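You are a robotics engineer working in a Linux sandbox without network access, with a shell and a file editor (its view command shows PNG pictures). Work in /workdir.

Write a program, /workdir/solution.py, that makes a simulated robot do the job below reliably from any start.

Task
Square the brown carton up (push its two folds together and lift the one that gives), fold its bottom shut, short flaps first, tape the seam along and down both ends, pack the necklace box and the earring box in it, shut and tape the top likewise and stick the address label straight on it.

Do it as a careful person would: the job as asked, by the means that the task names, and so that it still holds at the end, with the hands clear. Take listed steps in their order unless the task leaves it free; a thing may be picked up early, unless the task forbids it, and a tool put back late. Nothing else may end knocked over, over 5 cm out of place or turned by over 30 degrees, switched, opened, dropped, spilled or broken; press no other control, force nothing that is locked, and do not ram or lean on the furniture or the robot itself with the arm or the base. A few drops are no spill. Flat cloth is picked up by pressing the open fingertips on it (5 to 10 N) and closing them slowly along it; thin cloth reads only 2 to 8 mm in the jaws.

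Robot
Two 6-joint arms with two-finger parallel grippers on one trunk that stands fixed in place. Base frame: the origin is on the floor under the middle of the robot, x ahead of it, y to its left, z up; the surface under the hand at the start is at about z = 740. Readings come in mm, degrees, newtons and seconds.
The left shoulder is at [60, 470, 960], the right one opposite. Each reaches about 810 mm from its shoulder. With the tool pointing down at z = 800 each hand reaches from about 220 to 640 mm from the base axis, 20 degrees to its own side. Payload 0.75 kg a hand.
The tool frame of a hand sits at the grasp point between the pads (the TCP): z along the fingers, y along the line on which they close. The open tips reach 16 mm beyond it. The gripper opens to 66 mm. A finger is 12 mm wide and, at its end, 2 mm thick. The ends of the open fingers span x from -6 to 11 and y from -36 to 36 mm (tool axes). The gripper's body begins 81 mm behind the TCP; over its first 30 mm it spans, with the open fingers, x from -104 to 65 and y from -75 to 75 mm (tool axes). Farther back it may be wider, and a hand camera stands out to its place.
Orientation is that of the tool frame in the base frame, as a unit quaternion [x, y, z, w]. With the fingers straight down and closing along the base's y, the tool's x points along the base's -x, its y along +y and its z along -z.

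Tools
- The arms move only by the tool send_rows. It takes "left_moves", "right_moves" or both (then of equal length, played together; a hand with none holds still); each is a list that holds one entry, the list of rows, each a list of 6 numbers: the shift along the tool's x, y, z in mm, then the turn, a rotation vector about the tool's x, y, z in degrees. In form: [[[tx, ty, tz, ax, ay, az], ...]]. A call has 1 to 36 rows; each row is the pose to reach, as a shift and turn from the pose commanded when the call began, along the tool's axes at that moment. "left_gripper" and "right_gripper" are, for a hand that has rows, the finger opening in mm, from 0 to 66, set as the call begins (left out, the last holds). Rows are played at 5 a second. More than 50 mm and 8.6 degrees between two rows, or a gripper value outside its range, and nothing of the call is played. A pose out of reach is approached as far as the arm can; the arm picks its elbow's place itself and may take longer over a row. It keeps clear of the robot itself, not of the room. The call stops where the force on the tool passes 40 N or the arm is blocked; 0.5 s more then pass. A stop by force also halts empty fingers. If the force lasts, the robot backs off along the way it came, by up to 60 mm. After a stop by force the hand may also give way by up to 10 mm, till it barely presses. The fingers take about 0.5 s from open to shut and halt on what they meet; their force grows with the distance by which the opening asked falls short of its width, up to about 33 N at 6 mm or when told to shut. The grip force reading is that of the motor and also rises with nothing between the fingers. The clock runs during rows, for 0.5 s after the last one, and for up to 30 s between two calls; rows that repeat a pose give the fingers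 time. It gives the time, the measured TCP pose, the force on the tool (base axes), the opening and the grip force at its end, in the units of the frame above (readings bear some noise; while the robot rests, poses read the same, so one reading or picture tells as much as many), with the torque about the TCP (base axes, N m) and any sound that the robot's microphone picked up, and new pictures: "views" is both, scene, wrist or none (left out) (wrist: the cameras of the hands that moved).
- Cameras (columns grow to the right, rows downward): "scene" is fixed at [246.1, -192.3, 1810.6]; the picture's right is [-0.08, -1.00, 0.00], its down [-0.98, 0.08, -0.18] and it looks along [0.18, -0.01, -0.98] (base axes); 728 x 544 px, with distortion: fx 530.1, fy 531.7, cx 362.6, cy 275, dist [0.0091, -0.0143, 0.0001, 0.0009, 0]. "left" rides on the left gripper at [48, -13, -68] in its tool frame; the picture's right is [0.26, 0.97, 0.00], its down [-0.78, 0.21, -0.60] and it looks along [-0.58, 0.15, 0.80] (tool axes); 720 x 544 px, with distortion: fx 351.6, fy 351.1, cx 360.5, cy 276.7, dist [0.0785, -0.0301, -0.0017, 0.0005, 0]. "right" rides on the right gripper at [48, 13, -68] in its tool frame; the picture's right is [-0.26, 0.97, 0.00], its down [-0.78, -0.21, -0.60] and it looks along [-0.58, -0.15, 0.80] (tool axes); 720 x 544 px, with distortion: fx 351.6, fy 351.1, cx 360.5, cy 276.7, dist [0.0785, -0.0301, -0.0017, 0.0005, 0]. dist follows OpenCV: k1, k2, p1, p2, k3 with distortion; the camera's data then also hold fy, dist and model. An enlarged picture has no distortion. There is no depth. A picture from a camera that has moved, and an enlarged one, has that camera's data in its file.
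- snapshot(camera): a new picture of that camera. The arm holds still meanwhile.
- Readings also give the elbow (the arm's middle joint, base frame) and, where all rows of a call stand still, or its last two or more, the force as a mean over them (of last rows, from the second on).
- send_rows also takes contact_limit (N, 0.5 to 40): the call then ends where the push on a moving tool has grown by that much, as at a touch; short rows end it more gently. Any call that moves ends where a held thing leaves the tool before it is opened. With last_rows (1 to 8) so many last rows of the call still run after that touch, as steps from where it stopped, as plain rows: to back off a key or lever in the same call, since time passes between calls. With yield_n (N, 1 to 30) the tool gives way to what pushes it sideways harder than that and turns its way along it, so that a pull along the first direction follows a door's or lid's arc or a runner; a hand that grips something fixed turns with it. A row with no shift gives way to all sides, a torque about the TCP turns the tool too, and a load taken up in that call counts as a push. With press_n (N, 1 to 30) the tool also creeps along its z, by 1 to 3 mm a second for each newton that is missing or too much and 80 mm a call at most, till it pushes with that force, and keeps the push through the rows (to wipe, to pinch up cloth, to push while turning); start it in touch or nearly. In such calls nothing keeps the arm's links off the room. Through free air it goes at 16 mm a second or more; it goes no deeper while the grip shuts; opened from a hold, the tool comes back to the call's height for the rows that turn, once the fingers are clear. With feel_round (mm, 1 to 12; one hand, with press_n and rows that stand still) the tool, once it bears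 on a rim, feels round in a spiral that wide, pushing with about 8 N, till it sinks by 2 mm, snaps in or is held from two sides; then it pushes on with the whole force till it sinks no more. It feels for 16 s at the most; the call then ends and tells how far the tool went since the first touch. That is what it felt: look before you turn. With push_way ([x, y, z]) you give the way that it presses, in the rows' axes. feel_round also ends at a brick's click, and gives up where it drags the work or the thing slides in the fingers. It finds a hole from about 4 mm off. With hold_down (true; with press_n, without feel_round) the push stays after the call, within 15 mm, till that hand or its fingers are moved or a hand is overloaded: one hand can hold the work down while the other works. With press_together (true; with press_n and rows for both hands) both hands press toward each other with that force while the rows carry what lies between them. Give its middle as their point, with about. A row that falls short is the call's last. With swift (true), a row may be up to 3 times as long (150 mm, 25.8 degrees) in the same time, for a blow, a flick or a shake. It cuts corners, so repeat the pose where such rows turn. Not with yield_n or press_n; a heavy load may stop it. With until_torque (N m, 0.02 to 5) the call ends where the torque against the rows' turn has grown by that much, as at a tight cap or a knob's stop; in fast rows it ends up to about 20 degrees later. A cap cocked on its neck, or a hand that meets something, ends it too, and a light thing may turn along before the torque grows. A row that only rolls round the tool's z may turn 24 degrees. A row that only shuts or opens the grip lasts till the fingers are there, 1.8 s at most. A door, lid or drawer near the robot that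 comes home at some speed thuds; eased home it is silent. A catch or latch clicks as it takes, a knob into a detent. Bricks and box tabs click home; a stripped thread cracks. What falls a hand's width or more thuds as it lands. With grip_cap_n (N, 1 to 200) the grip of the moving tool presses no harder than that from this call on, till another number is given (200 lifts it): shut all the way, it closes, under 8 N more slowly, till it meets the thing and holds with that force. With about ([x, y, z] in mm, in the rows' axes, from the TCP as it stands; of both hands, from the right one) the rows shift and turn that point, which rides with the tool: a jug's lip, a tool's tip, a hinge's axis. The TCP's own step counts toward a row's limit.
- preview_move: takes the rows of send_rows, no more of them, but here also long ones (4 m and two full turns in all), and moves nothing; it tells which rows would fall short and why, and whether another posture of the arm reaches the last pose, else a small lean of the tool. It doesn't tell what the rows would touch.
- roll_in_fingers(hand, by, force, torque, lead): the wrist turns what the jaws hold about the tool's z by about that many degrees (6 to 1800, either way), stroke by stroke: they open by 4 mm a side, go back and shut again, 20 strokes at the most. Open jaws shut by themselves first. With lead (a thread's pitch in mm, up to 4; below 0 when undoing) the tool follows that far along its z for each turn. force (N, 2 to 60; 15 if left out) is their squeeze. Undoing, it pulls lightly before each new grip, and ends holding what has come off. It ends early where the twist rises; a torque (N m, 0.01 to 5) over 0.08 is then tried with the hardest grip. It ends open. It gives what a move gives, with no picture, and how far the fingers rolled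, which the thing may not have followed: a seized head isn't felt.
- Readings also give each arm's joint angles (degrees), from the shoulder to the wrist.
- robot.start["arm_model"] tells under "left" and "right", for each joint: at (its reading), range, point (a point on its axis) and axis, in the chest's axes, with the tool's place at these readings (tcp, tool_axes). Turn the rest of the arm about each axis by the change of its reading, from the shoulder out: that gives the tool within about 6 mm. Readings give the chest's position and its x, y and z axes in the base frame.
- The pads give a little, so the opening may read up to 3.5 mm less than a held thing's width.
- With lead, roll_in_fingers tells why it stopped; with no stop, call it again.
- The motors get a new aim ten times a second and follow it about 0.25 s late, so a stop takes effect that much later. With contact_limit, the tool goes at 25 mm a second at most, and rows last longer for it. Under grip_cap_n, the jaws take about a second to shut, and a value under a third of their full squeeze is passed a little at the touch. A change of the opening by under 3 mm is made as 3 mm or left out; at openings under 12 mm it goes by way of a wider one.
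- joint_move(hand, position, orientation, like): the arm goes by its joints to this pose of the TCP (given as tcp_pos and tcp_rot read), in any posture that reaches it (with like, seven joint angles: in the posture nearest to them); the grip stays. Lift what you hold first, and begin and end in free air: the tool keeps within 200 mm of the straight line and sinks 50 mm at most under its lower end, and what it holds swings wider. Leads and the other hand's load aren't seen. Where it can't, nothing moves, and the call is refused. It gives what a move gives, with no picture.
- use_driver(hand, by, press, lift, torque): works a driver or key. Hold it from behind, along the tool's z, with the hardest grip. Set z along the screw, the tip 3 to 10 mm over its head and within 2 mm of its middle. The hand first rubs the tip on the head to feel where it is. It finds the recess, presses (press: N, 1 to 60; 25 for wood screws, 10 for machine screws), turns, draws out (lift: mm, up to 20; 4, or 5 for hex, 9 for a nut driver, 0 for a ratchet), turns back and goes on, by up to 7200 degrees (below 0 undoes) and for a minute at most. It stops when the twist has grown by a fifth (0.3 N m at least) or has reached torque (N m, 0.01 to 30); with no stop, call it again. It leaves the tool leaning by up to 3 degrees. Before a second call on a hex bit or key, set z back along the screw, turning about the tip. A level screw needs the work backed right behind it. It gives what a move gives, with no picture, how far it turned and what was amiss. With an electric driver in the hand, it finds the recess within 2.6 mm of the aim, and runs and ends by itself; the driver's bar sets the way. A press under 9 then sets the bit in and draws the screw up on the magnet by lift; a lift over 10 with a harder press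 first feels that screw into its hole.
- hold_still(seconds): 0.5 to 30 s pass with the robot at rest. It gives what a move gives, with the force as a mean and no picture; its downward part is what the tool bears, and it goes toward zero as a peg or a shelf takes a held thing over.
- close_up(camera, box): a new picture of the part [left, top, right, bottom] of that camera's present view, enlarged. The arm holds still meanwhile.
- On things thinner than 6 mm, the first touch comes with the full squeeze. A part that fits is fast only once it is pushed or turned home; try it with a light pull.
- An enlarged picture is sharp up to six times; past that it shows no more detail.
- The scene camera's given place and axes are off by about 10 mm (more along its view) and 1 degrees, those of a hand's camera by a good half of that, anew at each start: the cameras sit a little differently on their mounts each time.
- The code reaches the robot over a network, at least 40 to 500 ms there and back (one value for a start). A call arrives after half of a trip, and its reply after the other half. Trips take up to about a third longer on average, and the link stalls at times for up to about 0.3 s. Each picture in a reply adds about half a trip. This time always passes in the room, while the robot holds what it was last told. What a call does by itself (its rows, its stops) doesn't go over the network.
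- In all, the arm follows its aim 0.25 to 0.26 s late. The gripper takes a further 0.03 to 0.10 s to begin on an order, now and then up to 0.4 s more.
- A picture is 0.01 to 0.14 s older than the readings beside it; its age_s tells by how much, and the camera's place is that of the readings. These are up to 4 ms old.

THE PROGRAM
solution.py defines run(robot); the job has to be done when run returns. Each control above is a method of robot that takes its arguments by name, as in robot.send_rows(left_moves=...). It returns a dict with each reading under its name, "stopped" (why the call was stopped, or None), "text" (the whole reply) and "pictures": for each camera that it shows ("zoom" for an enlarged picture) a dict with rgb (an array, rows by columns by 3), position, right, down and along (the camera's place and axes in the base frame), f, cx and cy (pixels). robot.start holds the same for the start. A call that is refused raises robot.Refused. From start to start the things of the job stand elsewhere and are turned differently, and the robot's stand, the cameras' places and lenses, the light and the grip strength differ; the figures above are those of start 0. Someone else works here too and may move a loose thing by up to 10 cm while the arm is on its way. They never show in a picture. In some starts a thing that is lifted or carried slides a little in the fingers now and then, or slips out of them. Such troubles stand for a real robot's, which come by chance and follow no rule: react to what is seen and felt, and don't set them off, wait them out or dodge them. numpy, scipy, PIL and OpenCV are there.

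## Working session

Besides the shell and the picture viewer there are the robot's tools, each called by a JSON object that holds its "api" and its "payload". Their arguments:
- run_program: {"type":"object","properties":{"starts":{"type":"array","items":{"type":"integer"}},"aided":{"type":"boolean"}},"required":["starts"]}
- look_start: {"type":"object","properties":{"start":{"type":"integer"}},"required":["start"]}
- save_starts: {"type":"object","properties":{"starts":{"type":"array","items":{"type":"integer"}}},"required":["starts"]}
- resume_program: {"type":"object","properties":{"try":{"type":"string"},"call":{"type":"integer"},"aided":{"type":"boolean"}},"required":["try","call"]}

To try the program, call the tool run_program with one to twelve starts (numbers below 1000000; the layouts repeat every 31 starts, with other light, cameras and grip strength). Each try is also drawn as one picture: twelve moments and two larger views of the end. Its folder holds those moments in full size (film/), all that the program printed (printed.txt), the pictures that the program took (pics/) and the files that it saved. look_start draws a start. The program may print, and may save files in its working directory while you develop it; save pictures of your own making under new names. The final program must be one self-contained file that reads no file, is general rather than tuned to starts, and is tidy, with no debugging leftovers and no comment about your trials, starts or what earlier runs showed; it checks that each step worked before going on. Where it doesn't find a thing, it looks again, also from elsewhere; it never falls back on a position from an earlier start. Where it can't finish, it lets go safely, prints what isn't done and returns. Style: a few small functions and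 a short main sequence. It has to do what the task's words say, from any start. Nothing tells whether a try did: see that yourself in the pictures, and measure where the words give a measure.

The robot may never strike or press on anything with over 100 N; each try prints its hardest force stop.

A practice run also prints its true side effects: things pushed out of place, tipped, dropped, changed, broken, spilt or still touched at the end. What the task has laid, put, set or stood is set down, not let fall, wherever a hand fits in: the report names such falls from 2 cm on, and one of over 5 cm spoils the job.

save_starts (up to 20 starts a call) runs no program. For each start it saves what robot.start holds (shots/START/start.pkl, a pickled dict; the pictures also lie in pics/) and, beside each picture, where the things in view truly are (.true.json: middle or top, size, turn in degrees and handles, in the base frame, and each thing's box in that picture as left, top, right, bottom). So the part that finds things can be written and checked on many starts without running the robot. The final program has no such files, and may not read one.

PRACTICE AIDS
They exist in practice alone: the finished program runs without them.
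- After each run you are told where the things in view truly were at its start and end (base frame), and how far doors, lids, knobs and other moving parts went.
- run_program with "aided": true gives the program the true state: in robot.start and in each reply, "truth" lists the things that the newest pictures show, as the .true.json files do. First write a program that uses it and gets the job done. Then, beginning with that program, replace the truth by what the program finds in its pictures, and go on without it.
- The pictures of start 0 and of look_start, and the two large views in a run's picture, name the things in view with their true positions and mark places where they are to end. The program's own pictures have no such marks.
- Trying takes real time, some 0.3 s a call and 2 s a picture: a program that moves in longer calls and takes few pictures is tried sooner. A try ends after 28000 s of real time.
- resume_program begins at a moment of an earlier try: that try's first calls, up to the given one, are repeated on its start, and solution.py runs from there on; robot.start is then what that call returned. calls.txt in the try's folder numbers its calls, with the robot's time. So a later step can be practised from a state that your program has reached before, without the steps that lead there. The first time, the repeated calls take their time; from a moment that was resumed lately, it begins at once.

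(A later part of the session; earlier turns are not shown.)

```bash
cd /workdir; cat src/s7_*.py src/s9_*.py src/dv_hooks.py dev/dry.py
```

```text
# ---------------------------------------------------------------- knowing where things are

WATCH = {hand: postures(hand, *eye_pose(hand, np.array([230, 380 * s - 20, 1150]), (440, 0 if s > 0 else -130, 780), 0, 10))[0]
         for hand, s in SIDE.items()}
ITEMS = [Item('necklace box', (120, 50, 30), 'teal'), Item('earring box', (70, 50, 34), 'pink')]
SURROUNDINGS = [PLATFORM, span((175, -900, 640), (1100, 1100, TABLE)), span((745, -900, TABLE), (1100, 1100, 860))]


def table_edges(views):
    """x of the wooden table's front edge and y of its left edge: the last lines along which it gets much brighter."""
    def step(ahead, along, point):
        grid = np.array([[point(a, b) for b in along] for a in ahead], float)
        changes = []
        for view in views:
            colour = np.log(view.sample(grid) + 15.)
            colour[view.sample(grid, (~covered(view)).astype(np.uint8)) == 0] = np.nan
            changes.append(colour[4:] - colour[:-4])
        changes = np.ma.masked_invalid(np.concatenate(changes, 1))
        change = np.ma.median(changes, 1).filled(0) @ [2, 0, -1] * ramp(changes.count(1).min(1), 0, 25)
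        return ahead[np.flatnonzero(change >= change.max() * .45)[-1]]

    front = step(np.arange(196, 420, 3), range(-450, 150, 8), lambda x, y: (x, y, TABLE))
    return front, step(np.arange(520, 130, -3), range(front + 20, 800, 6), lambda y, x: (x, y, TABLE))


class Job:
    """The robot and what it knows of the things round it."""

    def __init__(self, robot):
        self.bot, self.things, self.fixed, self.packed = Bot(robot), {}, list(SURROUNDINGS), {}

    @property
    def carton(self):
        return self.things['carton']

    def room(self, *without):
        return self.fixed + [box for name, thing in self.things.items() if name not in without for box in thing.boxes()]

    def withdraw(self, hands=SIDE):
        """Take those of the hands that are free to where they watch the work."""
        for arm in map(self.bot.arms.get, hands):
            if not arm.busy and not arm.held and np.abs(arm.goal - WATCH[arm.hand]).max() > 2:
                travel(self.bot, arm.hand, WATCH[arm.hand], self.room())

    def evidence(self, views, thing):
        top = skin(thing.boxes(), 1e3)[:, 2].max()
        hiding = [box for name, near in self.things.items() for box in near.boxes()
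                  if name != thing.name and box.centre[2] > top]
        hiding += [box.moved(*arm.pose) for arm in self.bot.arms.values() for box in arm.cargo() if arm.held.name != thing.name]
        return [Evidence(view, hiding) for view in views]

    def look_at(self, thing):
        """Evidence from enlarged pictures of all cameras that have the thing in view."""
        corners, views = skin(thing.boxes(), 1e3), []
        margin = max(30, 125 - thing.half[0])
        region = np.vstack([corners + [x, y, 0] for x in (-margin, margin) for y in (-margin, margin)])
        for camera, view in self.bot.whole_views.items():
            if camera in SIDE:
                (p, R), (offset, mount), view = self.bot.arms[camera].pose, camera_mount(camera), copy.copy(view)
                view.eye = p + R @ offset, R @ mount
            pixels = view.pixels(skin(thing.boxes(), 30))
            if ((pixels > 0) & (pixels < view.size)).all(1).mean() > .2:
                views.append(self.bot.view(camera, view.box_round(region)))
        return self.evidence(views, thing)

    def measure(self, *guesses):
        """Look for a thing round its guessed places and shapes, and keep the one that fits best."""
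        for _ in range(3):
            evidences = self.look_at(guesses[0])
            thing = best_fit(evidences, guesses, 110, 35)
            if norm(thing.place[:2] - guesses[0].place[:2]) < 30:
                break
            guesses = [thing]
        quality, seen = judge(evidences, thing.sketch(), thing.place)
        if quality < thing.least_fit or seen < .4:
            raise Lost(f'the {thing.name} is not seen')
        self.things[thing.name] = thing
        return thing

    def peer(self, hand, target):
        """A picture from a hand that is held over the target, or as near as it gets."""
        home = unit((shoulder(hand) - target) * [1, 1, 0])
        options = {(back, roll): [eye_pose(hand, np.r_[(target + home * back)[:2], 1150], target, roll)]
                   for back in range(60, 400, 60) for roll in range(-150, 181, 30)}
        travel(self.bot, hand, Plan(hand, options, 66, self.room(), cost=lambda back, _: back / 12).joints[0], self.room())
        return self.bot.view(hand)

    def search(self, *guesses, reach=200, turn=180):
        """Look for a thing all over the table; failing that, with each free hand from nearer by."""
        self.withdraw()
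        views = [self.bot.view(camera) for camera in ('scene', *SIDE)]
        free = sorted((hand for hand, arm in self.bot.arms.items() if not arm.busy and not arm.held),
                      key=lambda hand: norm(shoulder(hand) - guesses[0].centre))
        for hand in [None] + free:
            if hand:
                self.withdraw()
                views += [self.peer(hand, guesses[0].centre), self.bot.view()]
            try:
                return self.measure(best_fit(self.evidence(views, guesses[0]), guesses, reach, turn))
            except Lost:
                pass
        raise Lost(f'the {guesses[0].name} was not found')

    def survey(self):
        self.withdraw()
        self.front, self.left_edge = table_edges([self.bot.view(camera) for camera in ('scene', *SIDE)])
        self.fixed.append(span((175, self.left_edge + 50, TABLE), (1100, 1100, 830)))
        self.search(Feeder().placed((570, self.left_edge - 170, 0)), turn=75)
        self.gun_home = self.search(Gun().placed((490, -480, 0)), turn=60)
        for item in ITEMS:
            self.search(item.placed((self.front + 160, self.left_edge - 170, 0)), turn=90)
        self.search(Carton().resting().placed((470, -200, -90)))


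def best_fit(evidences, guesses, reach, turn):
    return max((fit(evidences, guess, reach, turn) for guess in guesses), key=lambda thing: score(evidences, thing))


def engage(job, name, planner):
    """Take hands to the starts of their plans for a thing and look again. Gives the thing and the plans, fitted to it."""
    for _ in range(3):
        before = job.things[name]
        plans = planner(before)
        job.withdraw([hand for hand in SIDE if all(plan.hand != hand for plan in plans)])
        for plan in plans:
            travel(job.bot, plan.hand, plan.joints[0], job.room(), plan.opening)
        now = job.measure(before)
        if norm(now.place[:2] - before.place[:2]) < 12 and abs(now.yaw - before.yaw) < 4:
            turn = rz(now.yaw - before.yaw)
            for plan in plans:
                plan.poses = [(now.centre + turn @ (p - before.centre), turn @ R, *load) for p, R, *load in plan.poses]
            return now, *plans
    raise Trouble(f'the {name} does not keep still')


def together(job, plans, part, **pace):
    job.bot.follow({plan.hand: plan.poses[part] for plan in plans}, **pace)


def leave(job, hands, *expected, height=70):
    """Take the hands away and see what has become of the thing."""
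    rise(job.bot, hands, height)
    job.things[expected[0].name] = expected[0]
    job.withdraw()
    return job.measure(*expected)


# ---------------------------------------------------------------- the job

def until(job, done, action, *arguments, tries=3):
    """Repeat an action till its result is seen."""
    for _ in range(tries):
        if done():
            return
        action(job, *arguments)
    if not done():
        raise Trouble(f'{action.__name__.replace("_", " ")} did not work')


def get_ready(job):
    for hand in SIDE:
        job.bot.jump(hand)
    job.leaflet = calibrate(job.bot)
    job.fixed.append(job.leaflet)
    job.survey()


def make_room(job):
    clear_the_way(job, choose_places(job))


def square_carton(job):
    if job.carton.shear < 20:
        until(job, lambda: near(job.carton, job.squaring_place, 18, 7), drag_flat)
    until(job, lambda: abs(job.carton.shear - 90) < 12, square_up)


def bring_carton(job, place):
    until(job, lambda: not job.carton.lying, stand_up)
    until(job, lambda: near(job.carton, place, 30, 9), carry if job.carton.upper[3] < 30 else slide_shut, place)


def fold_flaps(job):
    bring_carton(job, job.work_place)
    until(job, lambda: min(job.carton.upper[::2]) > 50, fold_short_flaps)
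    for side in SHORT_FLAPS:
        until(job, lambda: job.carton.upper[side] > 80, crimp, side)


def turn_carton(job):
    bring_carton(job, job.turning_place)
    turn_over(job)


def open_top(job):
    bring_carton(job, job.work_place)
    until(job, lambda: max(job.carton.upper[1::2]) < -7, spread_long_flaps)


STEPS = [('look round', get_ready), ('make room', make_room), ('square the carton', square_carton),
         ('fold the bottom', fold_flaps), ('tape the far half of the bottom', tape_far_half),
         ('tape the near half of the bottom', tape_near_half), ('put the gun back', put_gun_back),
         ('turn the carton over', turn_carton), ('open the top', open_top),
         ('pack the necklace box', lambda job: pack_item(job, 'necklace box', 1)),
         ('pack the earring box', lambda job: pack_item(job, 'earring box', -1)),
         ('fold the top', fold_flaps), ('tape the far half of the top', tape_far_half),
         ('tape the near half of the top', tape_near_half), ('put the gun back', put_gun_back),
         ('stick the label on', stick_label)]


def run(robot):
    job = Job(robot)
    for what, step in STEPS:
        step(job)
# ---- DEV HOOKS
import pickle, time, copy, traceback, os
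np.set_printoptions(precision=1, suppress=True, linewidth=200)
class Log:
    def __init__(self, robot):
        self.robot = robot; self.start = robot.start; self.Refused = robot.Refused; self.n = 0; self.truth = {}; self.t = robot.start.get('t', 0); self.views = []
        self.took(robot.start)
    def took(self, r):
        if 'truth' in r: self.last = {t['name'].replace('brown carton ', ''): t for t in r['truth']}; self.truth.update(self.last)
        if r.get('t'): self.t = r['t']
    def __getattr__(self, name):
        def f(**kw):
            try: r = getattr(self.robot, name)(**kw)
            finally: self.n += 1
            self.took(r); self.reply = r
            if r.get('stopped'): print(f'  STOP {self.t:.0f}s call {self.n}', str(r['stopped'])[:90])
            if 'short' in r['text']: print(f'  SHORT {self.t:.0f}s call {self.n}', [l[:150] for l in r['text'].split('\n') if 'short' in l])
            return r
        return f
_view = Bot.view
def _logged_view(self, camera='scene', box=None):
    v = _view(self, camera, box); log = self.robot
    if isinstance(log, Log):
        d = dict(vars(v)); d['rgb'] = None; d.update(truth=copy.deepcopy(getattr(log, 'last', {})), zoom=box is not None, call=log.n, tag=getattr(log, 'tag', ''), t=log.t)
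        log.views.append(d); v.index = len(log.views)-1
    return v
Bot.view = _logged_view
def dump_views(log): pickle.dump(log.views, open('views.pkl', 'wb'))
import sys,glob,pickle,time,traceback
for f in sorted(glob.glob('/workdir/src/s[0-9]_*.py')): exec(compile(open(f).read(),f,'exec'))
np.set_printoptions(precision=0, suppress=True, linewidth=200)
L=pickle.load(open('/workdir/dev/layouts.pkl','rb'))
EDGE={0:(250,250),1:(250,300),2:(250,300),3:(250,250),4:(250,300),5:(250,300),6:(250,300),7:(200,350),8:(250,300),9:(300,250),10:(300,350),11:(350,350),12:(300,300),13:(300,250),14:(250,300),15:(200,350),16:(300,350),17:(250,300),18:(250,300),19:(300,300),20:(300,250),21:(300,200),22:(250,400),23:(300,250),24:(250,350),25:(250,350),26:(300,250),27:(250,400),28:(250,300),29:(300,400),30:(250,300)}
GUNS={1:(435,-432,17),8:(486,-464,2),23:(569,-560,5),7:(424,-465,16),28:(457,-449,7),17:(483,-457,9),2:(480,-460,5),4:(480,-460,5),5:(470,-460,5),9:(530,-520,5),30:(480,-460,5),15:(440,-450,10),3:(470,-500,10)}
class Fake:
    Refused=OSError
    def __init__(s,n): s.start=pickle.load(open(f'/workdir/shots/{n}/start.pkl','rb'))
def play(self,commands,grips=None):
    for h,c in commands.items(): a=self.arms[h]; a.q=a.goal; a.command=c[-1]; J.rows+=len(c)/len(commands)
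    for h,o in (grips or {}).items():
        fn=sys._getframe(2).f_code.co_name; self.arms[h].opening=o if o else {'pick_item':48,'take_gun':22,'move_by_flap':3}.get(fn,0)
    J.calls+=1
    if 'roll' in (sys._getframe(3).f_code.co_name,): self.sounds+=['rip']*3
Bot.play=play
def jump(self,hand,q=None): a=self.arms[hand]; a.goal=a.q=a.q if q is None else q; a.command=a.aim
Bot.jump=jump; Bot.wait=lambda s,t:None
_order=Arm.order
def order(self,q,load=np.zeros(6)):
    r=_order(self,q,load); J.k+=1
    if J.k%2==0 and J.things:
        fs=[]; f=sys._getframe(1)
        while f: fs.append(f.f_code.co_name); f=f.f_back
        fn=next((n for n in fs if n not in ('order','follow','go','<dictcomp>','<listcomp>','together','roll','dab','swing','settle')),'?')
        if fn!='travel':
            ld=skin(self.cargo()) if self.held else None
            groups={n:t.boxes() for n,t in J.things.items()}; groups['fixed']=J.fixed; groups['mate']=bulk(J.bot.arms[other(self.hand)])
            for n,b in groups.items():
                if n=='carton' and (fn not in ('tape_far_half','tape_near_half','roll_on_wall','roll_on_top','take_gun','put_gun_back','stick_label','rise','pick_item','set_item_down')): continue
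                if n=='mate' and len(sys._getframe(1).f_locals.get('steps') or sys._getframe(2).f_locals.get('steps') or [])>1: continue
                if n in ('necklace box','earring box') and fn=='pick_item' or n=='tape gun' and fn in ('take_gun','put_gun_back','rise'): continue
                c=clearances(self.hand,q,self.opening,b,None if n=='carton' and 'roll' in fs or n=='fixed' and fn in('put_gun_back','take_gun','set_item_down','pick_item') else ld,True).min()
                k=(fn,self.hand[0],n[:6]); J.hits[k]=min(J.hits.get(k,99),c)
    return r
Arm.order=order
def measure(self,*g): self.things[g[0].name]=g[0]; self.looks+=1; return g[0]
Job.measure=measure
def see_gun_seat(job): pass
def get_ready(job):
    l=L[job.n]
    for h in SIDE: job.bot.jump(h,WATCH[h])
    job.front,job.left_edge=EDGE[job.n][0]-5,EDGE[job.n][1]
    lf=l['leaflet']; job.leaflet=Box((lf[0]+20,lf[1],873),leaflet_axes(lf[2]),(500,305,10)); job.fixed+=[job.leaflet,span((175,job.left_edge+50,TABLE),(1100,1100,830))]
    job.gun_home=Gun().placed(GUNS.get(job.n,l['gun']))
    for t in (Feeder().placed(l['feeder']),job.gun_home,ITEMS[0].placed(l['necklace']),ITEMS[1].placed(l['earring']),Carton().resting().placed(l['carton'])): job.things[t.name]=t
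STEPS[0]=('look',get_ready)
_init=Plan.__init__
def init(self,*a,**k):
    _init(self,*a,**k); f=sys._getframe(1)
    while f.f_code.co_name in ('planner','<lambda>','engage','push_plan','fold_plan','<listcomp>'): f=f.f_back
    J.plans.append((f.f_code.co_name,self.hand[0],round(self.score),tuple(x for x in self.key if not isinstance(x,Box))))
Plan.__init__=init
def dry(n,verbose=False):
    global J
    J=Job(Fake(n)); J.n=n; J.k=J.rows=J.calls=J.looks=0; J.hits={}; J.plans=[]; t0=time.time(); out=''
    for what,step in STEPS:
        try: step(J)
        except Trouble as e:
            tb=[f.name for f in traceback.extract_tb(e.__traceback__)][1:]; out=f'FAIL {what}: {e} {tb[-5:]}'; break
    print(n,'sq',J.squaring_place,'w',J.work_place,'t',J.turning_place,'staged',sum(p[0]=='set_item_down' for p in J.plans),f'{time.time()-t0:.0f}s',out)
    low={}
    for p in J.plans:
        if p[2]<0: low[p[:2]]=min(low.get(p[:2],0),p[2])
    print('     low',{f'{k[0]}.{k[1]}':v for k,v in low.items()},'hits',{'.'.join(k):round(v) for k,v in J.hits.items() if v<4})
    if verbose:
        print('calls',J.calls,'rows',J.rows,'looks',J.looks)
        for p in J.plans: print('   ',p)
    sys.stdout.flush()
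if __name__=='__main__':
    a=sys.argv[1:]; v='-v' in a; ns=[int(x) for x in a if x!='-v'] or range(31)
    if len(ns)>2:
        import multiprocessing as mp
        with mp.Pool(2) as p: p.map(dry,ns,1)
    else:
        for n in ns: dry(n,v)
```

```bash
cd /workdir; cat src/s8_a*.py
```

```text
# ---------------------------------------------------------------- where to work

def clearance(things, room):
    return gaps(skin([box for thing in things for box in thing.boxes()], 40), room).min()


def lack(have, need):
    return max(0, need - have)


def elbow_room(hand, pose, opening, room):
    """How far a hand in the pose keeps from the room, less what it lacks in reach."""
    ways = postures(hand, *pose[:2])
    return clearances(hand, ways[0], opening, room).min() - lack(ways[0][2], 30) if ways else -99


def blend(thing, place, shares=(0, .33, .66, 1), lift=0):
    """The thing on its way to a place."""
    step = np.r_[place[:2] - thing.place[:2], wrap(place[2] - thing.yaw)]
    return [thing.placed(thing.place + step * share, lift) for share in shares]


def near(thing, place, within, turn):
    return norm(thing.place[:2] - place[:2]) < within and abs(wrap(thing.yaw - place[2])) < turn


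def cheapest(cost, *ranges):
    return np.array(min(itertools.product(*ranges), key=lambda place: cost(np.array(place))), float)


def choose_places(job):
    """Places for squaring the carton, for folding and taping it, and for turning it over, clear of what stays."""
    flat = job.carton
    stays = [box for name in ('label feeder', 'tape gun') for box in job.things[name].boxes()] + [job.leaflet]
    erect = flat.but(shear=90, R=np.eye(3)).resting()
    turns = somersault(erect.folded(range(4), 90), -1)

    def squaring(place):
        carton = flat.placed(place)
        hands = elbow_room('left', anchor(carton, 10, 0), 0, stays), elbow_room('right', notch(carton, 2, 12), 66, stays)
        return (np.abs(place - [470, -130, -90]) @ [.5, .1, 1] + 3 * lack(min(hands), 12)
                + 4 * lack(clearance([carton], stays), 15) + 2 * lack(place[0], job.front + 100))

    def working(place):
        return (np.abs(place - [415, -50, -50]) @ [1, .7, 4] + 3 * lack(clearance([erect.placed(place)], stays), 45)
                + 3 * lack(place[0], job.front + 75))

    def turning(place):
        steps = [step.placed(place) for step in turns[::2]]
        hands = [elbow_room(hand, spindle(step, hand, 1, 0, 20), 66 * (hand == 'right'), stays) for hand in SIDE for step in steps[::5]]
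        return (np.abs(place - [410, -60, -86]) @ [1, .5, 3] + 3 * lack(clearance(steps, stays), 25)
                + 3 * lack(min(hands), 10) + 3 * lack(place[0], job.front + 55))

    job.squaring_place = cheapest(squaring, range(425, 501, 15), range(-270, -60, 10), (-100, -90, -80))
    job.work_place = cheapest(working, range(375, 456, 10), range(-140, -20, 10), (-60, -50))
    job.turning_place = cheapest(turning, range(365, 456, 15), range(-150, -20, 15), (-86, -78))
    turned = [step.placed(job.turning_place) for step in turns]
    tools = anchor(flat.placed(job.squaring_place), 10, 0), spindle(turned[-1], 'left', 1, 0, 20)
    return ([box.grown(15) for thing in blend(flat, job.squaring_place)[1:] + turned for box in thing.boxes()]
            + [box.moved(*pose[:2]).grown(15) for pose in tools for box in GRIPPER]
            + [erect.placed(place).grown(45) for place in (job.work_place, job.turning_place)])


# ---------------------------------------------------------------- the two small boxes

def item_grip(item, height=0, lean=16):
    return item.at(-4, 0, item.half[2] - 1) + Z * height, item.R @ aimed(0, 90 - lean)


def pick_item(job, name, leans=(16,)):
    bot = job.bot

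    def planner(item):
        options = {(turn, lean): [item_grip(item.placed(item.place + [0, 0, turn]), height, lean) for height in (70, 25, 0)]
                   for turn in (0, 180) for lean in leans}
        return [Plan('left', options, 66, job.room(name), cost=lambda _, lean: lean / 2)]

    item, plan = engage(job, name, planner)
    bot.go('left', plan.poses[1])
    bot.settle('left')
    bot.go('left', plan.poses[2], speed=8)
    bot.grip('left', 0)
    if abs(bot.left.opening + 2 - 2 * item.half[1]) > 5:
        raise Trouble(f'the {name} is not between the fingers')
    item = job.things.pop(name).placed(item.place + [0, 0, plan.key[0]])
    bot.left.held = item.seen_from(*bot.left.pose)
    bot.go('left', plan.poses[0])


def holding(held, thing, height=0):
    """Tool pose that brings what is held to where the thing is, or above it."""
    R = thing.R @ held.R.T
    return thing.centre + Z * height - R @ held.centre, R


def set_item_down(job, keep_out):
    """Stand the box that the left hand holds on a free part of the table."""
    bot, held = job.bot, job.bot.left.held
    item = held.but(centre=Z * (TABLE + held.half[2]), R=np.eye(3))
    room = job.room()
    things = [box for thing in job.things.values() for box in thing.boxes()]

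    def cost(place):
        there = item.placed(place)
        corners = there.skin()
        return (4 * lack(clearance([there], keep_out), 5) + 4 * lack(clearance([there], things), 30)
                + 4 * lack(corners[:, 0].min(), job.front + 5) + 4 * lack(job.left_edge + 15, corners[:, 1].max())
                + 4 * lack(570, norm(item_grip(there)[0] - item_grip(there)[1][:, 2] * HAND - shoulder('left')))
                + .05 * norm(place[:2] - [job.front + 110, job.left_edge - 50]))

    item = item.placed(cheapest(cost, range(job.front + 30, 640, 20), range(0, job.left_edge, 15), (0, -45, -90)))
    plan = Plan('left', {(): [holding(held, item, height) for height in (70, 20, 0)]}, 50, room)
    travel(bot, 'left', plan.joints[0], room)
    bot.go('left', plan.poses[1])
    bot.settle('left')
    bot.go('left', plan.poses[2], speed=5)
    bot.grip('left', 66)
    bot.left.held = None
    leave(job, ['left'], item)


def clear_the_way(job, keep_out):
    """Move the small boxes that lie where the carton or the hands will need room."""
    for name in sorted((item.name for item in ITEMS), key=lambda name: -job.things[name].centre[1]):
        if clearance([job.things[name]], keep_out) < -4:
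            pick_item(job, name, (16, 32, 45))
            set_item_down(job, keep_out)


def pack_item(job, name, side):
    """Lay a box in the carton beside the seam. It goes in tilted, so that the gripper clears the flaps."""
    bot = job.bot
    pick_item(job, name)
    held = bot.left.held

    def inside(carton):
        height = 2 * CARD + 1 + held.half[1] * sin(16) + held.half[2] * cos(16)
        return held.but(centre=carton.at(0, side * 29, height - TOP), R=carton.R @ rx(side * 16))

    def planner(carton):
        p, R = holding(held, inside(carton))
        poses = [(p + Z * 185, R @ ry(-14))] + [(p + Z * height, R) for height in (120, 40, 0)]
        return [Plan('left', {(): poses}, 50, job.room())]

    carton, plan = engage(job, 'carton', planner)
    bot.go('left', plan.poses[1])
    bot.settle('left')
    bot.go('left', *plan.poses[2:], speed=8)
    bot.grip('left', 60)
    bot.left.held = None
    p, R = plan.poses[-1]
    bot.go('left', (p - R[:, 2] * 15, R), plan.poses[2], plan.poses[0], speed=10)
    job.packed[name] = held.but(centre=np.array([0, side * 34, 2 * CARD + held.half[2] - TOP]), R=np.eye(3))
    job.withdraw()


# ---------------------------------------------------------------- squaring the carton and standing it up

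def drag_flat(job):
    """Slide the flat carton to its place under two pressing fingertips."""
    bot, force = job.bot, 7

    def press(carton, hand, x, z, dip, roll, height=0, force=0):
        point = np.r_[carton.at(x, 0, z)[:2], TABLE + 10 + height]
        return tip_at(point, aimed(heading(job.carton.at(x, 0, z) - shoulder(hand)), dip, roll), Z * force)

    def planner(carton):
        way = blend(carton, job.squaring_place)
        return [Plan(hand, {key: [press(carton, hand, *key, 40)] + [press(step, hand, *key) for step in way]
                            for key in itertools.product(xs, (-30, 30, -100, 100), (90, 75, 60, 50), (0, 90, -90))},
                     0, job.room('carton'), cost=lambda x, z, dip, roll: (90 - dip) * (.3 if roll else .5) + abs(z) / 10)
                for hand, xs in (('left', (-150, -90)), ('right', (150, 110)))]

    carton, *plans = engage(job, 'carton', planner)
    way = blend(carton, job.squaring_place)
    for steps, *bearing in (([carton], 2, 0), ([carton], 0, force), (way[1:], 0, force), (way[-1:], 0, 0)):
        bot.follow({plan.hand: [press(step, plan.hand, *plan.key, *bearing) for step in steps] for plan in plans},
                   speed=7, turn=3)
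    leave(job, SIDE, way[-1], height=50)


def fold_frame(carton):
    """Middle of the lowest wall of a lying carton, on the table, and the way along it."""
    along = carton.R[:, 0]
    return np.r_[carton.centre[:2], TABLE] - along * WIDE / 2 * cos(carton.shear) + carton.R[:, 2] * 30, along


def anchor(carton, gap, force, height=0):
    """Left fingertips on the table against the lower left fold."""
    origin, along = fold_frame(carton)
    return tip_at(origin - along * (LONG / 2 + 1 + gap) + Z * height, frame(along * sin(42) - Z * cos(42), along), -along * force)


def notch(carton, angle, gap=0, push=0, down=0):
    """Right hand, open, with the tip of its outer finger in the right fold, which has come round by the angle."""
    origin, along = fold_frame(carton)
    outward = along * cos(angle) + Z * sin(angle)
    point = origin + along * (LONG / 2 + gap) + Z * CARD + outward * WIDE
    return tip_at(point, frame(-along * sin(27) - Z * cos(27), -along), along * push + outward * down, -33)


def square_up(job):
    """Push the folds together and lift the right one round, well past square, since the card springs back."""
    bot = job.bot

    def planner(carton):
        first, room = carton.shear, job.room('carton')
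        lefts = [anchor(carton, 20, 0, 50), anchor(carton, 9, 0)]
        rights = [shifted(notch(carton, first, 13), Z * 50)] + [notch(carton, angle, 13) for angle in (first, 45, 90, 140)]
        return [Plan('left', {(): lefts}, 0, room), Plan('right', {(): rights}, 66, room)]

    carton, *plans = engage(job, 'carton', planner)
    first = carton.shear
    bot.follow({'left': [anchor(carton, 9, 0, 6), anchor(carton, 4, 0)],
                'right': [notch(carton, first, gap) for gap in (13, 6)]}, speed=6)
    bot.settle('right', .7)
    bot.follow({'left': [anchor(carton, 0, 1, -1)], 'right': [notch(carton, first, 0, 1)]}, speed=3)
    for angles, speed in (([first] + list(range(5, 16, 5)), 4), (range(22, 41, 9), 8), (range(50, 91, 10), 10)):
        angles = [angle for angle in angles if angle >= first]
        pushes = np.interp(angles, (15, 40, 90), (16, 7, 3))
        if angles:
            bot.follow({'left': [anchor(carton, 0, max(push, 7), -1) for push in pushes],
                        'right': [notch(carton, angle, 0, push) for angle, push in zip(angles, pushes)]}, speed=speed)
    bot.go('right', notch(carton, 90, down=8))
    bot.go('left', anchor(carton, 25, 0, 10), anchor(carton, 80, 0, 90))
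    bot.go('right', *(notch(carton, angle, down=8) for angle in range(100, 141, 10)), speed=8)
    bot.wait(5)
    bot.go('right', *(notch(carton, angle, down=(angle - 90) / 10) for angle in (130, 120, 110)), speed=8)
    bot.go('right', shifted(notch(carton, 110), Z * 30), speed=8)
    along = carton.R[:, 0] * WIDE / 2
    leave(job, ['right'], *(carton.moved(along * (cos(shear) - cos(first)), np.eye(3)).but(shear=shear).resting()
                            for shear in (92, 66, 40, 10)), height=40)


def flap_grip(carton, side, depth, along, slant, flip):
    """Jaws on the free edge of a long flap."""
    hinge, axes = carton.flap(side, carton.upper[side])
    return carton.at(*hinge + axes @ [0, along, FLAP - depth]), carton.R @ axes @ rx(slant) @ frame(-Z, X * flip)


def move_by_flap(job, side, ways, slants):
    """Take the carton by a long flap with the right hand and move it along the best of the ways."""
    bot = job.bot

    def planner(carton):
        room, options = job.room('carton'), {}
        for way in ways(carton):
            tight = 2 * lack(clearance(way[1:-1], room[len(SURROUNDINGS):]), 20)
            for key in itertools.product((0, -20), slants, (1, -1)):
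                options[(tight, way[-1], *key)] = ([flap_grip(carton, side, -25, *key)] + [flap_grip(step, side, 11, *key) for step in way]
                                                   + [flap_grip(way[-1], side, -30, *key)])
        return [Plan('right', options, 30, room, cost=lambda tight, *_: tight)]

    carton, plan = engage(job, 'carton', planner)
    bot.go('right', plan.poses[1], speed=8)
    bot.settle('right')
    bot.grip('right', 0)
    if not 1 < bot.right.opening < 6:
        raise Trouble('the flap is not between the fingers')
    bot.go('right', *plan.poses[2:-2], speed=12)
    bot.go('right', plan.poses[-2], speed=6)
    bot.grip('right', 30)
    bot.go('right', plan.poses[-1], speed=10)
    leave(job, ['right'], plan.key[1], height=30)


def stand_up(job):
    """Tip the lying carton onto its top flaps."""
    def ways(carton):
        for x, y in itertools.product({max(x, job.front + 70) for x in (385, 415)}, (-110, -160, -220)):
            yield [step.but(R=step.R @ rx(-angle)).placed(step.place, lift) for angle, lift in
                   ((0, 0), (10, 55), (25, 100), (45, 120), (65, 120), (90, 100), (90, 47))
                   for step in blend(carton, np.array([x, y, -88]), [angle / 90])]

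    move_by_flap(job, 1, ways, (0, 10, 20))


def carry(job, place):
    move_by_flap(job, 3, lambda carton: [[carton] + blend(carton, place, lift=22) + [carton.placed(place)]], (-10, 0, 10, 20))


# ---------------------------------------------------------------- moving the carton between two hands

def clasp(job, way, grasp, keys, openings):
    """Press on both short walls and move the carton through the poses of a way."""
    bot = job.bot

    def planner(carton):
        steps = way(carton)
        stages = [(steps[0], 20)] + [(step, 0) for step in steps] + [(steps[-1], 20)]
        rooms = [job.room('carton') + step.boxes() for step, _ in stages]
        return [Plan(hand, {key: [grasp(step, hand, *key, gap) for step, gap in stages] for key in keys[hand]},
                     openings[hand], rooms) for hand in SIDE]

    carton, *plans = engage(job, 'carton', planner)
    steps = way(carton)
    for part, gap, force, speed in ((steps[:1], 3, 0, 6), (steps[:1], 0, 12, 6), (steps[1:-1], 0, 12, 9),
                                    (steps[-1:], 0, 12, 6), (steps[-1:], 0, 0, 6), (steps[-1:], 20, 0, 8)):
        bot.follow({plan.hand: [grasp(step, plan.hand, *plan.key, gap, force) for step in part] for plan in plans},
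                   speed=speed, turn=4)
    return steps[-1]


def on_end(carton, hand, R, z, gap, force):
    outward = -SIDE[hand] * carton.R[:, 0]
    return tip_at(carton.at(0, 0, z) + outward * (END + gap), R, outward * force)


def slide_shut(job, place):
    """Carry the carton level when its flaps give no hold."""
    def grasp(carton, hand, bearing, dip, roll, gap, force=0):
        return on_end(carton, hand, aimed(bearing, dip, roll), -5, gap + 3, force)

    keys = {hand: list(itertools.product(bearings, (35, 45, 55), (0, 180)))
            for hand, bearings in (('left', (-60, -75, -90)), ('right', (80, 95, 110)))}
    end = clasp(job, lambda carton: [carton] + blend(carton, place, lift=20) + [carton.placed(place)], grasp, keys,
                {'left': 0, 'right': 0})
    leave(job, SIDE, end)


def somersault(carton, way):
    return [carton.but(R=carton.R @ rx(way * angle)).resting().moved(Z * lift, np.eye(3)) for angle, lift in
            ((0, 0), (0, 15), (20, 18), (45, 20), (70, 40), (90, 60), (110, 50), (135, 35), (160, 30), (180, 25), (180, 0))]


def spindle(carton, hand, flip, roll, gap, force=0):
    """The left fingertips as a fixed point to turn about; the open right hand as a chuck that turns the carton."""
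    if hand == 'left':
        return on_end(carton, hand, aimed(carton.yaw, 13, roll), -13, gap + 3, force)
    tilt = np.interp(carton.R[2, 2], (-1, -.9, .7, 1), (-10, -4, 3, 15))
    return on_end(carton, hand, carton.R @ ry(-tilt) @ frame(-X, Y * flip), -13, gap + 5 * abs(sin(tilt)), force)


def turn_over(job):
    keys = {'left': [(1, 0), (1, 180)], 'right': [(1, 0), (-1, 0)]}
    end = clasp(job, lambda carton: somersault(carton, -1), spindle, keys, {'left': 0, 'right': 66})
    leave(job, SIDE, end.but(R=rz(end.yaw), upper=(0, 0, 0, 0), lower=(90, 90, 90, 90)))


# ---------------------------------------------------------------- folding the flaps

def push_plan(job, carton, hand, side, stages, bearings, dips, room=()):
    """Closed fingertips through stages (the flap's angle; out, along and up on it), clear of the other hand's half."""
    outward = carton.R @ carton.wall(side)[1][:, 0]
    room = job.room('carton') + [Box(carton.centre - outward * 100 + Z * 200, frame(outward, Z), (260, 400, 200)), *room]
    first, last = stages[0][0], stages[-1][0]
    options = {(bearing, dip, roll): [tip_at(carton.on_flap(side, *stage), aimed(
        heading(-outward) + bearing, dip[0] + (dip[1] - dip[0]) * (stage[0] - first) / (last - first), roll)) for stage in stages]
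        for bearing in bearings for dip in dips for roll in (0, 90, 180, -90)}
    return Plan(hand, options, 0, [room + carton.folded([side], stage[0]).boxes() for stage in stages])


def fold_plan(job, carton, hand, side, last, along=0, room=()):
    angles = np.linspace(min(carton.upper[side], 45), last, 8)
    stages = [(angles[0], 27, along, 55)] + [(angle, CARD / 2, along, 55) for angle in angles]
    dips = ((45, 60), (55, 70), (60, 80)) if last > 100 else ((35, 45), (45, 55), (55, 65))
    return push_plan(job, carton, hand, side, stages, (-40, -20, 0, 20, 40, 55, 70), dips, room)


def fold_short_flaps(job):
    carton, *plans = engage(job, 'carton', lambda carton: [fold_plan(job, carton, 'left', 2, 122), fold_plan(job, carton, 'right', 0, 122)])
    together(job, plans, slice(1, None), speed=8)
    leave(job, SIDE, carton.folded(SHORT_FLAPS, 62), height=80)


def crimp(job, side):
    """Squeeze a short flap down toward its wall till the crease has set."""
    bot = job.bot

    def planner(carton):
        Q = carton.R @ rz(90 * side)
        options = {(y, lean, flip): [tip_at(carton.centre + Q @ [x, y, z], Q @ frame(-Z, X * flip) @ ry(-lean))
                                     for x, z in ((98, 109), (94, 16), (102, 16))]
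                   for y in (-20, 0, 20) for lean in (0, 10, 20, -10, -20) for flip in (1, -1)}
        return [Plan('right', options, 66, job.room('carton') + carton.folded([side], None).boxes())]

    carton, plan = engage(job, 'carton', planner)
    bot.go('right', *plan.poses[1:], speed=10)
    bot.grip('right', 14)
    bot.wait(12)
    bot.grip('right', 66)
    leave(job, ['right'], carton.folded([side], 88), height=95)


def spread_long_flaps(job):
    """Bend the long flaps outward, to make room for the gripper."""
    def planner(carton):
        return [push_plan(job, carton, hand, side, [(first, -24, 0, 105), (first, -24, 0, 58)] + [
            (angle, -10, 0, 58) for angle in np.linspace(first, -48, 4)[1:]], range(-90, 91, 30), ((55, 55), (65, 65), (75, 75)))
            for hand, side in zip(SIDE, LONG_FLAPS) for first in [carton.upper[side]]]

    carton, *plans = engage(job, 'carton', planner)
    together(job, plans, slice(1, None), speed=8)
    job.bot.follow({plan.hand: [shifted(plan.poses[-1], Z * 50 - carton.R[:, 1] * SIDE[plan.hand] * 12)] for plan in plans}, speed=10)
    leave(job, SIDE, carton.folded(LONG_FLAPS, -15), height=30)


def bear_down(job, force):
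    """Have the left hand press on the carton where it is, and stay there."""
    p, R = job.bot.left.aim
    job.bot.go('left', (p, R, wrench(Z * force, R @ [4, 0, 16])), speed=4)
    job.bot.left.busy = True


def seam_plan(job, carton):
    """The open left hand comes in over the flap that has sprung up and lands astride the seam, clear of the gun's way."""
    carton = carton.folded(range(4), 90)
    room = job.room('carton') + carton.boxes() + gun_room(carton, (15, 66, 25), (15, 110, 25))
    return Plan('left', {(bearing, dip, roll): [tip_at(carton.at(-70, y, TOP + z), aimed(carton.yaw + bearing, dip, roll))
                                                for y, z in ((16, 77), (16, 47), (8, 22), (0, 0))]
                         for bearing in (0, -15, -30) for dip in (38, 45, 52, 60) for roll in (0, 180)}, 66, room)


def shut_long_flaps(job):
    """Fold both long flaps and leave the left hand holding them shut."""
    bot = job.bot

    def planner(carton):
        return [fold_plan(job, carton, 'left', 1, 92), fold_plan(job, carton, 'right', 3, 92, 12, seam_plan(job, carton).boxes())]

    carton, *plans = engage(job, 'carton', planner)
    together(job, plans, slice(1, None), speed=8)
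    bot.right.busy = True
    rise(bot, ['left'], 80)
    job.things['carton'] = carton.folded([0, 2, 3], 90).folded([1], 45)
    carton, plan = engage(job, 'carton', lambda carton: [seam_plan(job, carton)])
    bot.go('left', *plan.poses[1:], speed=8)
    bear_down(job, 13)
    bot.right.busy = False
    leave(job, ['right'], carton.folded(range(4), 90), height=80)
```

```bash
cd /workdir; cat src/s8_b*.py
```

```text
# ---------------------------------------------------------------- the tape gun

PADS = np.array([4, 0, 8.])
GUN_HELD = Gun().but(centre=PADS + ry(-53) @ [85, 18, 0], R=ry(-53))
AXLE = TOP + 12
WALL = END + 12


def gun_way(gun, raised, lean, height=0):
    """The right hand on the handle, with the gun raised by so many degrees about its roller."""
    R = gun.R @ ry(-lean) @ DOWN
    return gun.at(148, -18, -29) + gun.R @ ry(raised) @ [-233, 0, 29] - R @ PADS + Z * height, R


def take_gun(job):
    """Grip the handle and stand the gun up on its roller, so that it hangs in the fingers at a slant."""
    bot = job.bot
    gun, plan = engage(job, 'tape gun', lambda gun: [
        Plan('right', {(): [gun_way(gun, 0, 0, height) for height in (100, 35, 0)]}, 66, job.room('tape gun'))])
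    bot.go('right', *plan.poses[1:])
    bot.settle('right')
    bot.grip('right', 0)
    bot.grip('right', 0)
    if not 18 < bot.right.opening < 27:
        raise Trouble('the handle is not between the fingers')
    bot.go('right', *(gun_way(gun, *step) for step in ((15, 20), (30, 55), (42, 80), (50, 78), (62, 66))), speed=12, turn=4)
    bot.right.held = GUN_HELD
    del job.things['tape gun']
    bot.go('right', gun_way(gun, 62, 66, 50), (gun_way(gun, 62, 66, 110)[0], gun_way(gun, 0, 37)[1]), speed=10, turn=3)


def put_gun_back(job):
    bot, gun = job.bot, job.gun_home
    bot.go('right', (gun_way(gun, 62, 66, 110)[0], gun_way(gun, 0, 37)[1]), gun_way(gun, 62, 66, 40), speed=15, turn=3)
    bot.go('right', gun_way(gun, 62, 66), speed=6)
    bot.right.held = None
    job.things['tape gun'] = gun
    bot.go('right', *(gun_way(gun, *step) for step in ((50, 72), (38, 66), (26, 45), (13, 20), (0, 0))), speed=10, turn=4)
    bot.grip('right', 66)
    leave(job, ['right'], gun, height=100)


def see_gun_seat(job):
    """See how the gun has slid and turned in the plane between the fingers."""
    arm = job.bot.right
    gun = arm.held.moved(*arm.pose)
    plane = gun.centre, gun.R @ rx(-90)
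    evidences = [evidence.seen_from(*plane) for evidence in job.look_at(gun)]
    gun = fit(evidences, gun.seen_from(*plane), 25, 15)
    if judge(evidences, gun.sketch(), gun.place)[0] < .1:
        raise Dropped('the tape gun is not seen in the hand')
    arm.held = gun.moved(*plane).seen_from(*arm.pose)


def roller_at(carton, held, x, z, tilt, y=0, force=(0, 0)):
    """Tool pose and load with the roller's axle at x, z of the carton, pushed back by a force along x and z."""
    G, force = carton.R @ ry(tilt) @ np.column_stack([-Z, -X, Y]), carton.R @ [force[0], 0, force[1]]
    grip = held.R.T @ (PADS - held.centre)
    lever = G @ (ROLLER - grip)
    prying = (cross(lever, force) + cross(G @ (held.middle - grip), -Z * held.weight)) @ G[:, 2] / 1000
    R = G @ rz(-4.5 * np.tanh(prying / .9) - .3 * prying) @ held.R.T
    return carton.at(x, y, z) - lever - R @ PADS, R, wrench(force, lever + R @ PADS)


def gun_room(carton, *stations):
    return [box.moved(*roller_at(carton, GUN_HELD, *station)[:2]) for station in stations for box in GUN_HELD.boxes() + GRIPPER]


def roll(job, *stations, **pace):
    """Take the roller through stations. Gives how often tape was heard to come off."""
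    bot, before = job.bot, len(job.bot.sounds)
    bot.go('right', *(roller_at(job.carton, bot.right.held, *station) for station in stations), **pace)
    return bot.sounds[before:].count('rip')


def roll_on_wall(job, way, heights, tilt):
    """Run the roller along a short wall, harder each time, till the tape is heard to come off."""
    heard = 0
    for force in (9.5, 11, 12.5):
        push = (0, (way * force, 0))
        heard += roll(job, (way * WALL, heights[0], tilt), (way * WALL, heights[0], tilt, *push), speed=5)
        heard += roll(job, (way * WALL, heights[1], tilt, *push), (way * (WALL + 2), heights[1], tilt), speed=4)
        if heard >= 2:
            return
        roll(job, *((way * (WALL + 14), z, tilt) for z in heights[::-1]), speed=8)
    raise Trouble('no tape came off on the wall')


def roll_on_top(job, first, last, tilts):
    push = (0, (0, 9))
    heard = roll(job, (first, AXLE + 1, tilts[0]), (first, AXLE, tilts[0], *push), (last, AXLE, tilts[1], *push), speed=5)
    if heard < 3:
        raise Trouble('no tape came off on the seam')


def tape_far_half(job):
    """With the flaps held at the near end, tape from the middle of the seam on and down the far wall."""
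    shut_long_flaps(job)
    take_gun(job)
    roll(job, (130, 110, 0, -230), (50, 100, 20, -90), (15, 95, 25), turn=3)
    job.bot.settle('right')
    see_gun_seat(job)
    job.measure(job.carton)
    roll_on_top(job, 15, 102, (25, 28))
    roll(job, (104, AXLE + 4, 30), (WALL + 2, AXLE + 2, 42), (WALL + 6, 46, 50), speed=6, turn=3)
    roll_on_wall(job, 1, (46, 2), 50)
    roll(job, (140, 5, 46), (145, 40, 36, -130), (130, 100, 15, -200), speed=10, turn=3)
    job.bot.left.busy = False
    leave(job, ['left'], job.carton, height=80)


def steady_plan(job, carton):
    """The closed left hand on the flap beside the seam, clear of the gun's way up the near wall."""
    room = job.room() + gun_room(carton, (-140, 0, 0), (-122, 0, 8), (-122, 50, 8))
    return Plan('left', {(x, y, bearing, dip, turn): [tip_at(carton.at(x, y, TOP + z), aimed(carton.yaw + bearing, dip, turn)) for z in (32, 0)]
                         for x in (-50, -25, 0) for y in (25, 40, 55) for bearing in (-35, -50, -65) for dip in (35, 45, 55)
                         for turn in (0, 90, 180, -90)}, 0, room, cost=lambda x, y, *_: y / 2)


def tape_near_half(job):
    """Tape up the near wall and along the seam, onto the first piece."""
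    bot = job.bot
    if not bot.right.held:
        take_gun(job)
    carton, plan = engage(job, 'carton', lambda carton: [steady_plan(job, carton)])
    bot.go('left', plan.poses[1], speed=6)
    bear_down(job, 20)
    roll(job, (-30, 90, 0, -140), (-155, 70, 0, -60), (-150, 5, 0), turn=3)
    bot.settle('right')
    see_gun_seat(job)
    roll_on_wall(job, -1, (4, 46), 2)
    roll(job, (-132, 50, 2), speed=4)
    bot.left.busy = False
    bot.go('left', plan.poses[0], shifted(plan.poses[0], carton.R @ [-30, 110, 40]), speed=12)
    roll(job, (-135, 85, 8), speed=10)
    job.measure(carton)
    roll(job, (-88, 85, 10), speed=10)
    bot.settle('right')
    roll_on_top(job, -88, 30, (10, 15))
    roll(job, (30, AXLE + 4, 15), (40, 100, 15), (130, 100, 0, -230), speed=12, turn=3)


# ---------------------------------------------------------------- the label

def label_grip(label, bearing, dip, turn, gap=0, height=0):
    """The left fingers above and below the free end of a label that lies level."""
    R = label.R @ ry(dip) @ aimed(bearing, 0, turn)
    return tip_at(label.at(-35, -bearing * .3, height) - R[:, 2] * gap, R)


def stick_label(job):
    """Peel the label off, hold it over its flap, dab its far end down, let go of it and dab the rest down."""
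    bot = job.bot

    def goal(carton):
        return Box(carton.at(0, 38, TOP), carton.R, (90, 60, 0))

    def planner(feeder):
        return [Plan('left', {key: [label_grip(feeder, key[0], 15, key[1], *back) for back in ((40, 0), (0, 0), (0, 15), (10, 60))]
                              + [label_grip(goal(job.carton), key[0], 24, key[1], 0, height) for height in (74, 8)]
                              for key in itertools.product((-45, -30, -15), (90, -90))}, 30, job.room(),
                     cost=lambda bearing, _: bearing / 5)]

    feeder, plan = engage(job, 'label feeder', planner)
    bearing, turn = plan.key
    bot.go('left', plan.poses[1], speed=6)
    bot.settle('left', .8)
    bot.grip('left', 0)
    bot.go('left', plan.poses[2], speed=4)
    bot.go('left', plan.poses[3], speed=8)
    bot.left.busy = True
    carton, plan = engage(job, 'carton', lambda carton: [Plan('left', {(): [
        label_grip(goal(carton), bearing, 24, turn, 0, height) for height in (74, 38, 18, 8)]}, 0, job.room())])
    for pose in plan.poses[1:]:
        bot.go('left', pose, speed=5)
        bot.settle('left')
    label, room = goal(carton), job.room()
    dabs = Plan('right', {key: [tip_at(label.at(x, 0, z), aimed(*key)) for x, z in ((30, 33), (30, 3), (-38, 3))]
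                          for key in itertools.product((20, 40, 60, 80), (60, 70, 80), (0, 90, 180, -90))},
                0, [room + bulk(bot.left)] * 2 + [room])

    def dab(x, *stages):
        bot.go('right', *(tip_at(label.at(x, 0, z), aimed(*dabs.key), Z * force) for z, force in stages), speed=7)

    travel(bot, 'right', dabs.joints[0], room, 0)
    dab(30, (5, 0), (0, 6))
    bot.right.busy = True
    bot.grip('left', 10)
    back = -label.R @ rz(bearing) @ X
    bot.go('left', shifted(plan.poses[-1], back * 25), speed=4)
    bot.go('left', shifted(plan.poses[-1], back * 70 + Z * 40), speed=8)
    bot.left.busy = False
    job.withdraw()
    dab(30, (17, 0))
    for x in (38, 15, 0, -14, -28, -38):
        dab(x, (17, 0), (5, 0), (0, 6), (17, 0))
    bot.right.busy = False
    leave(job, ['right'], carton, height=90)
```

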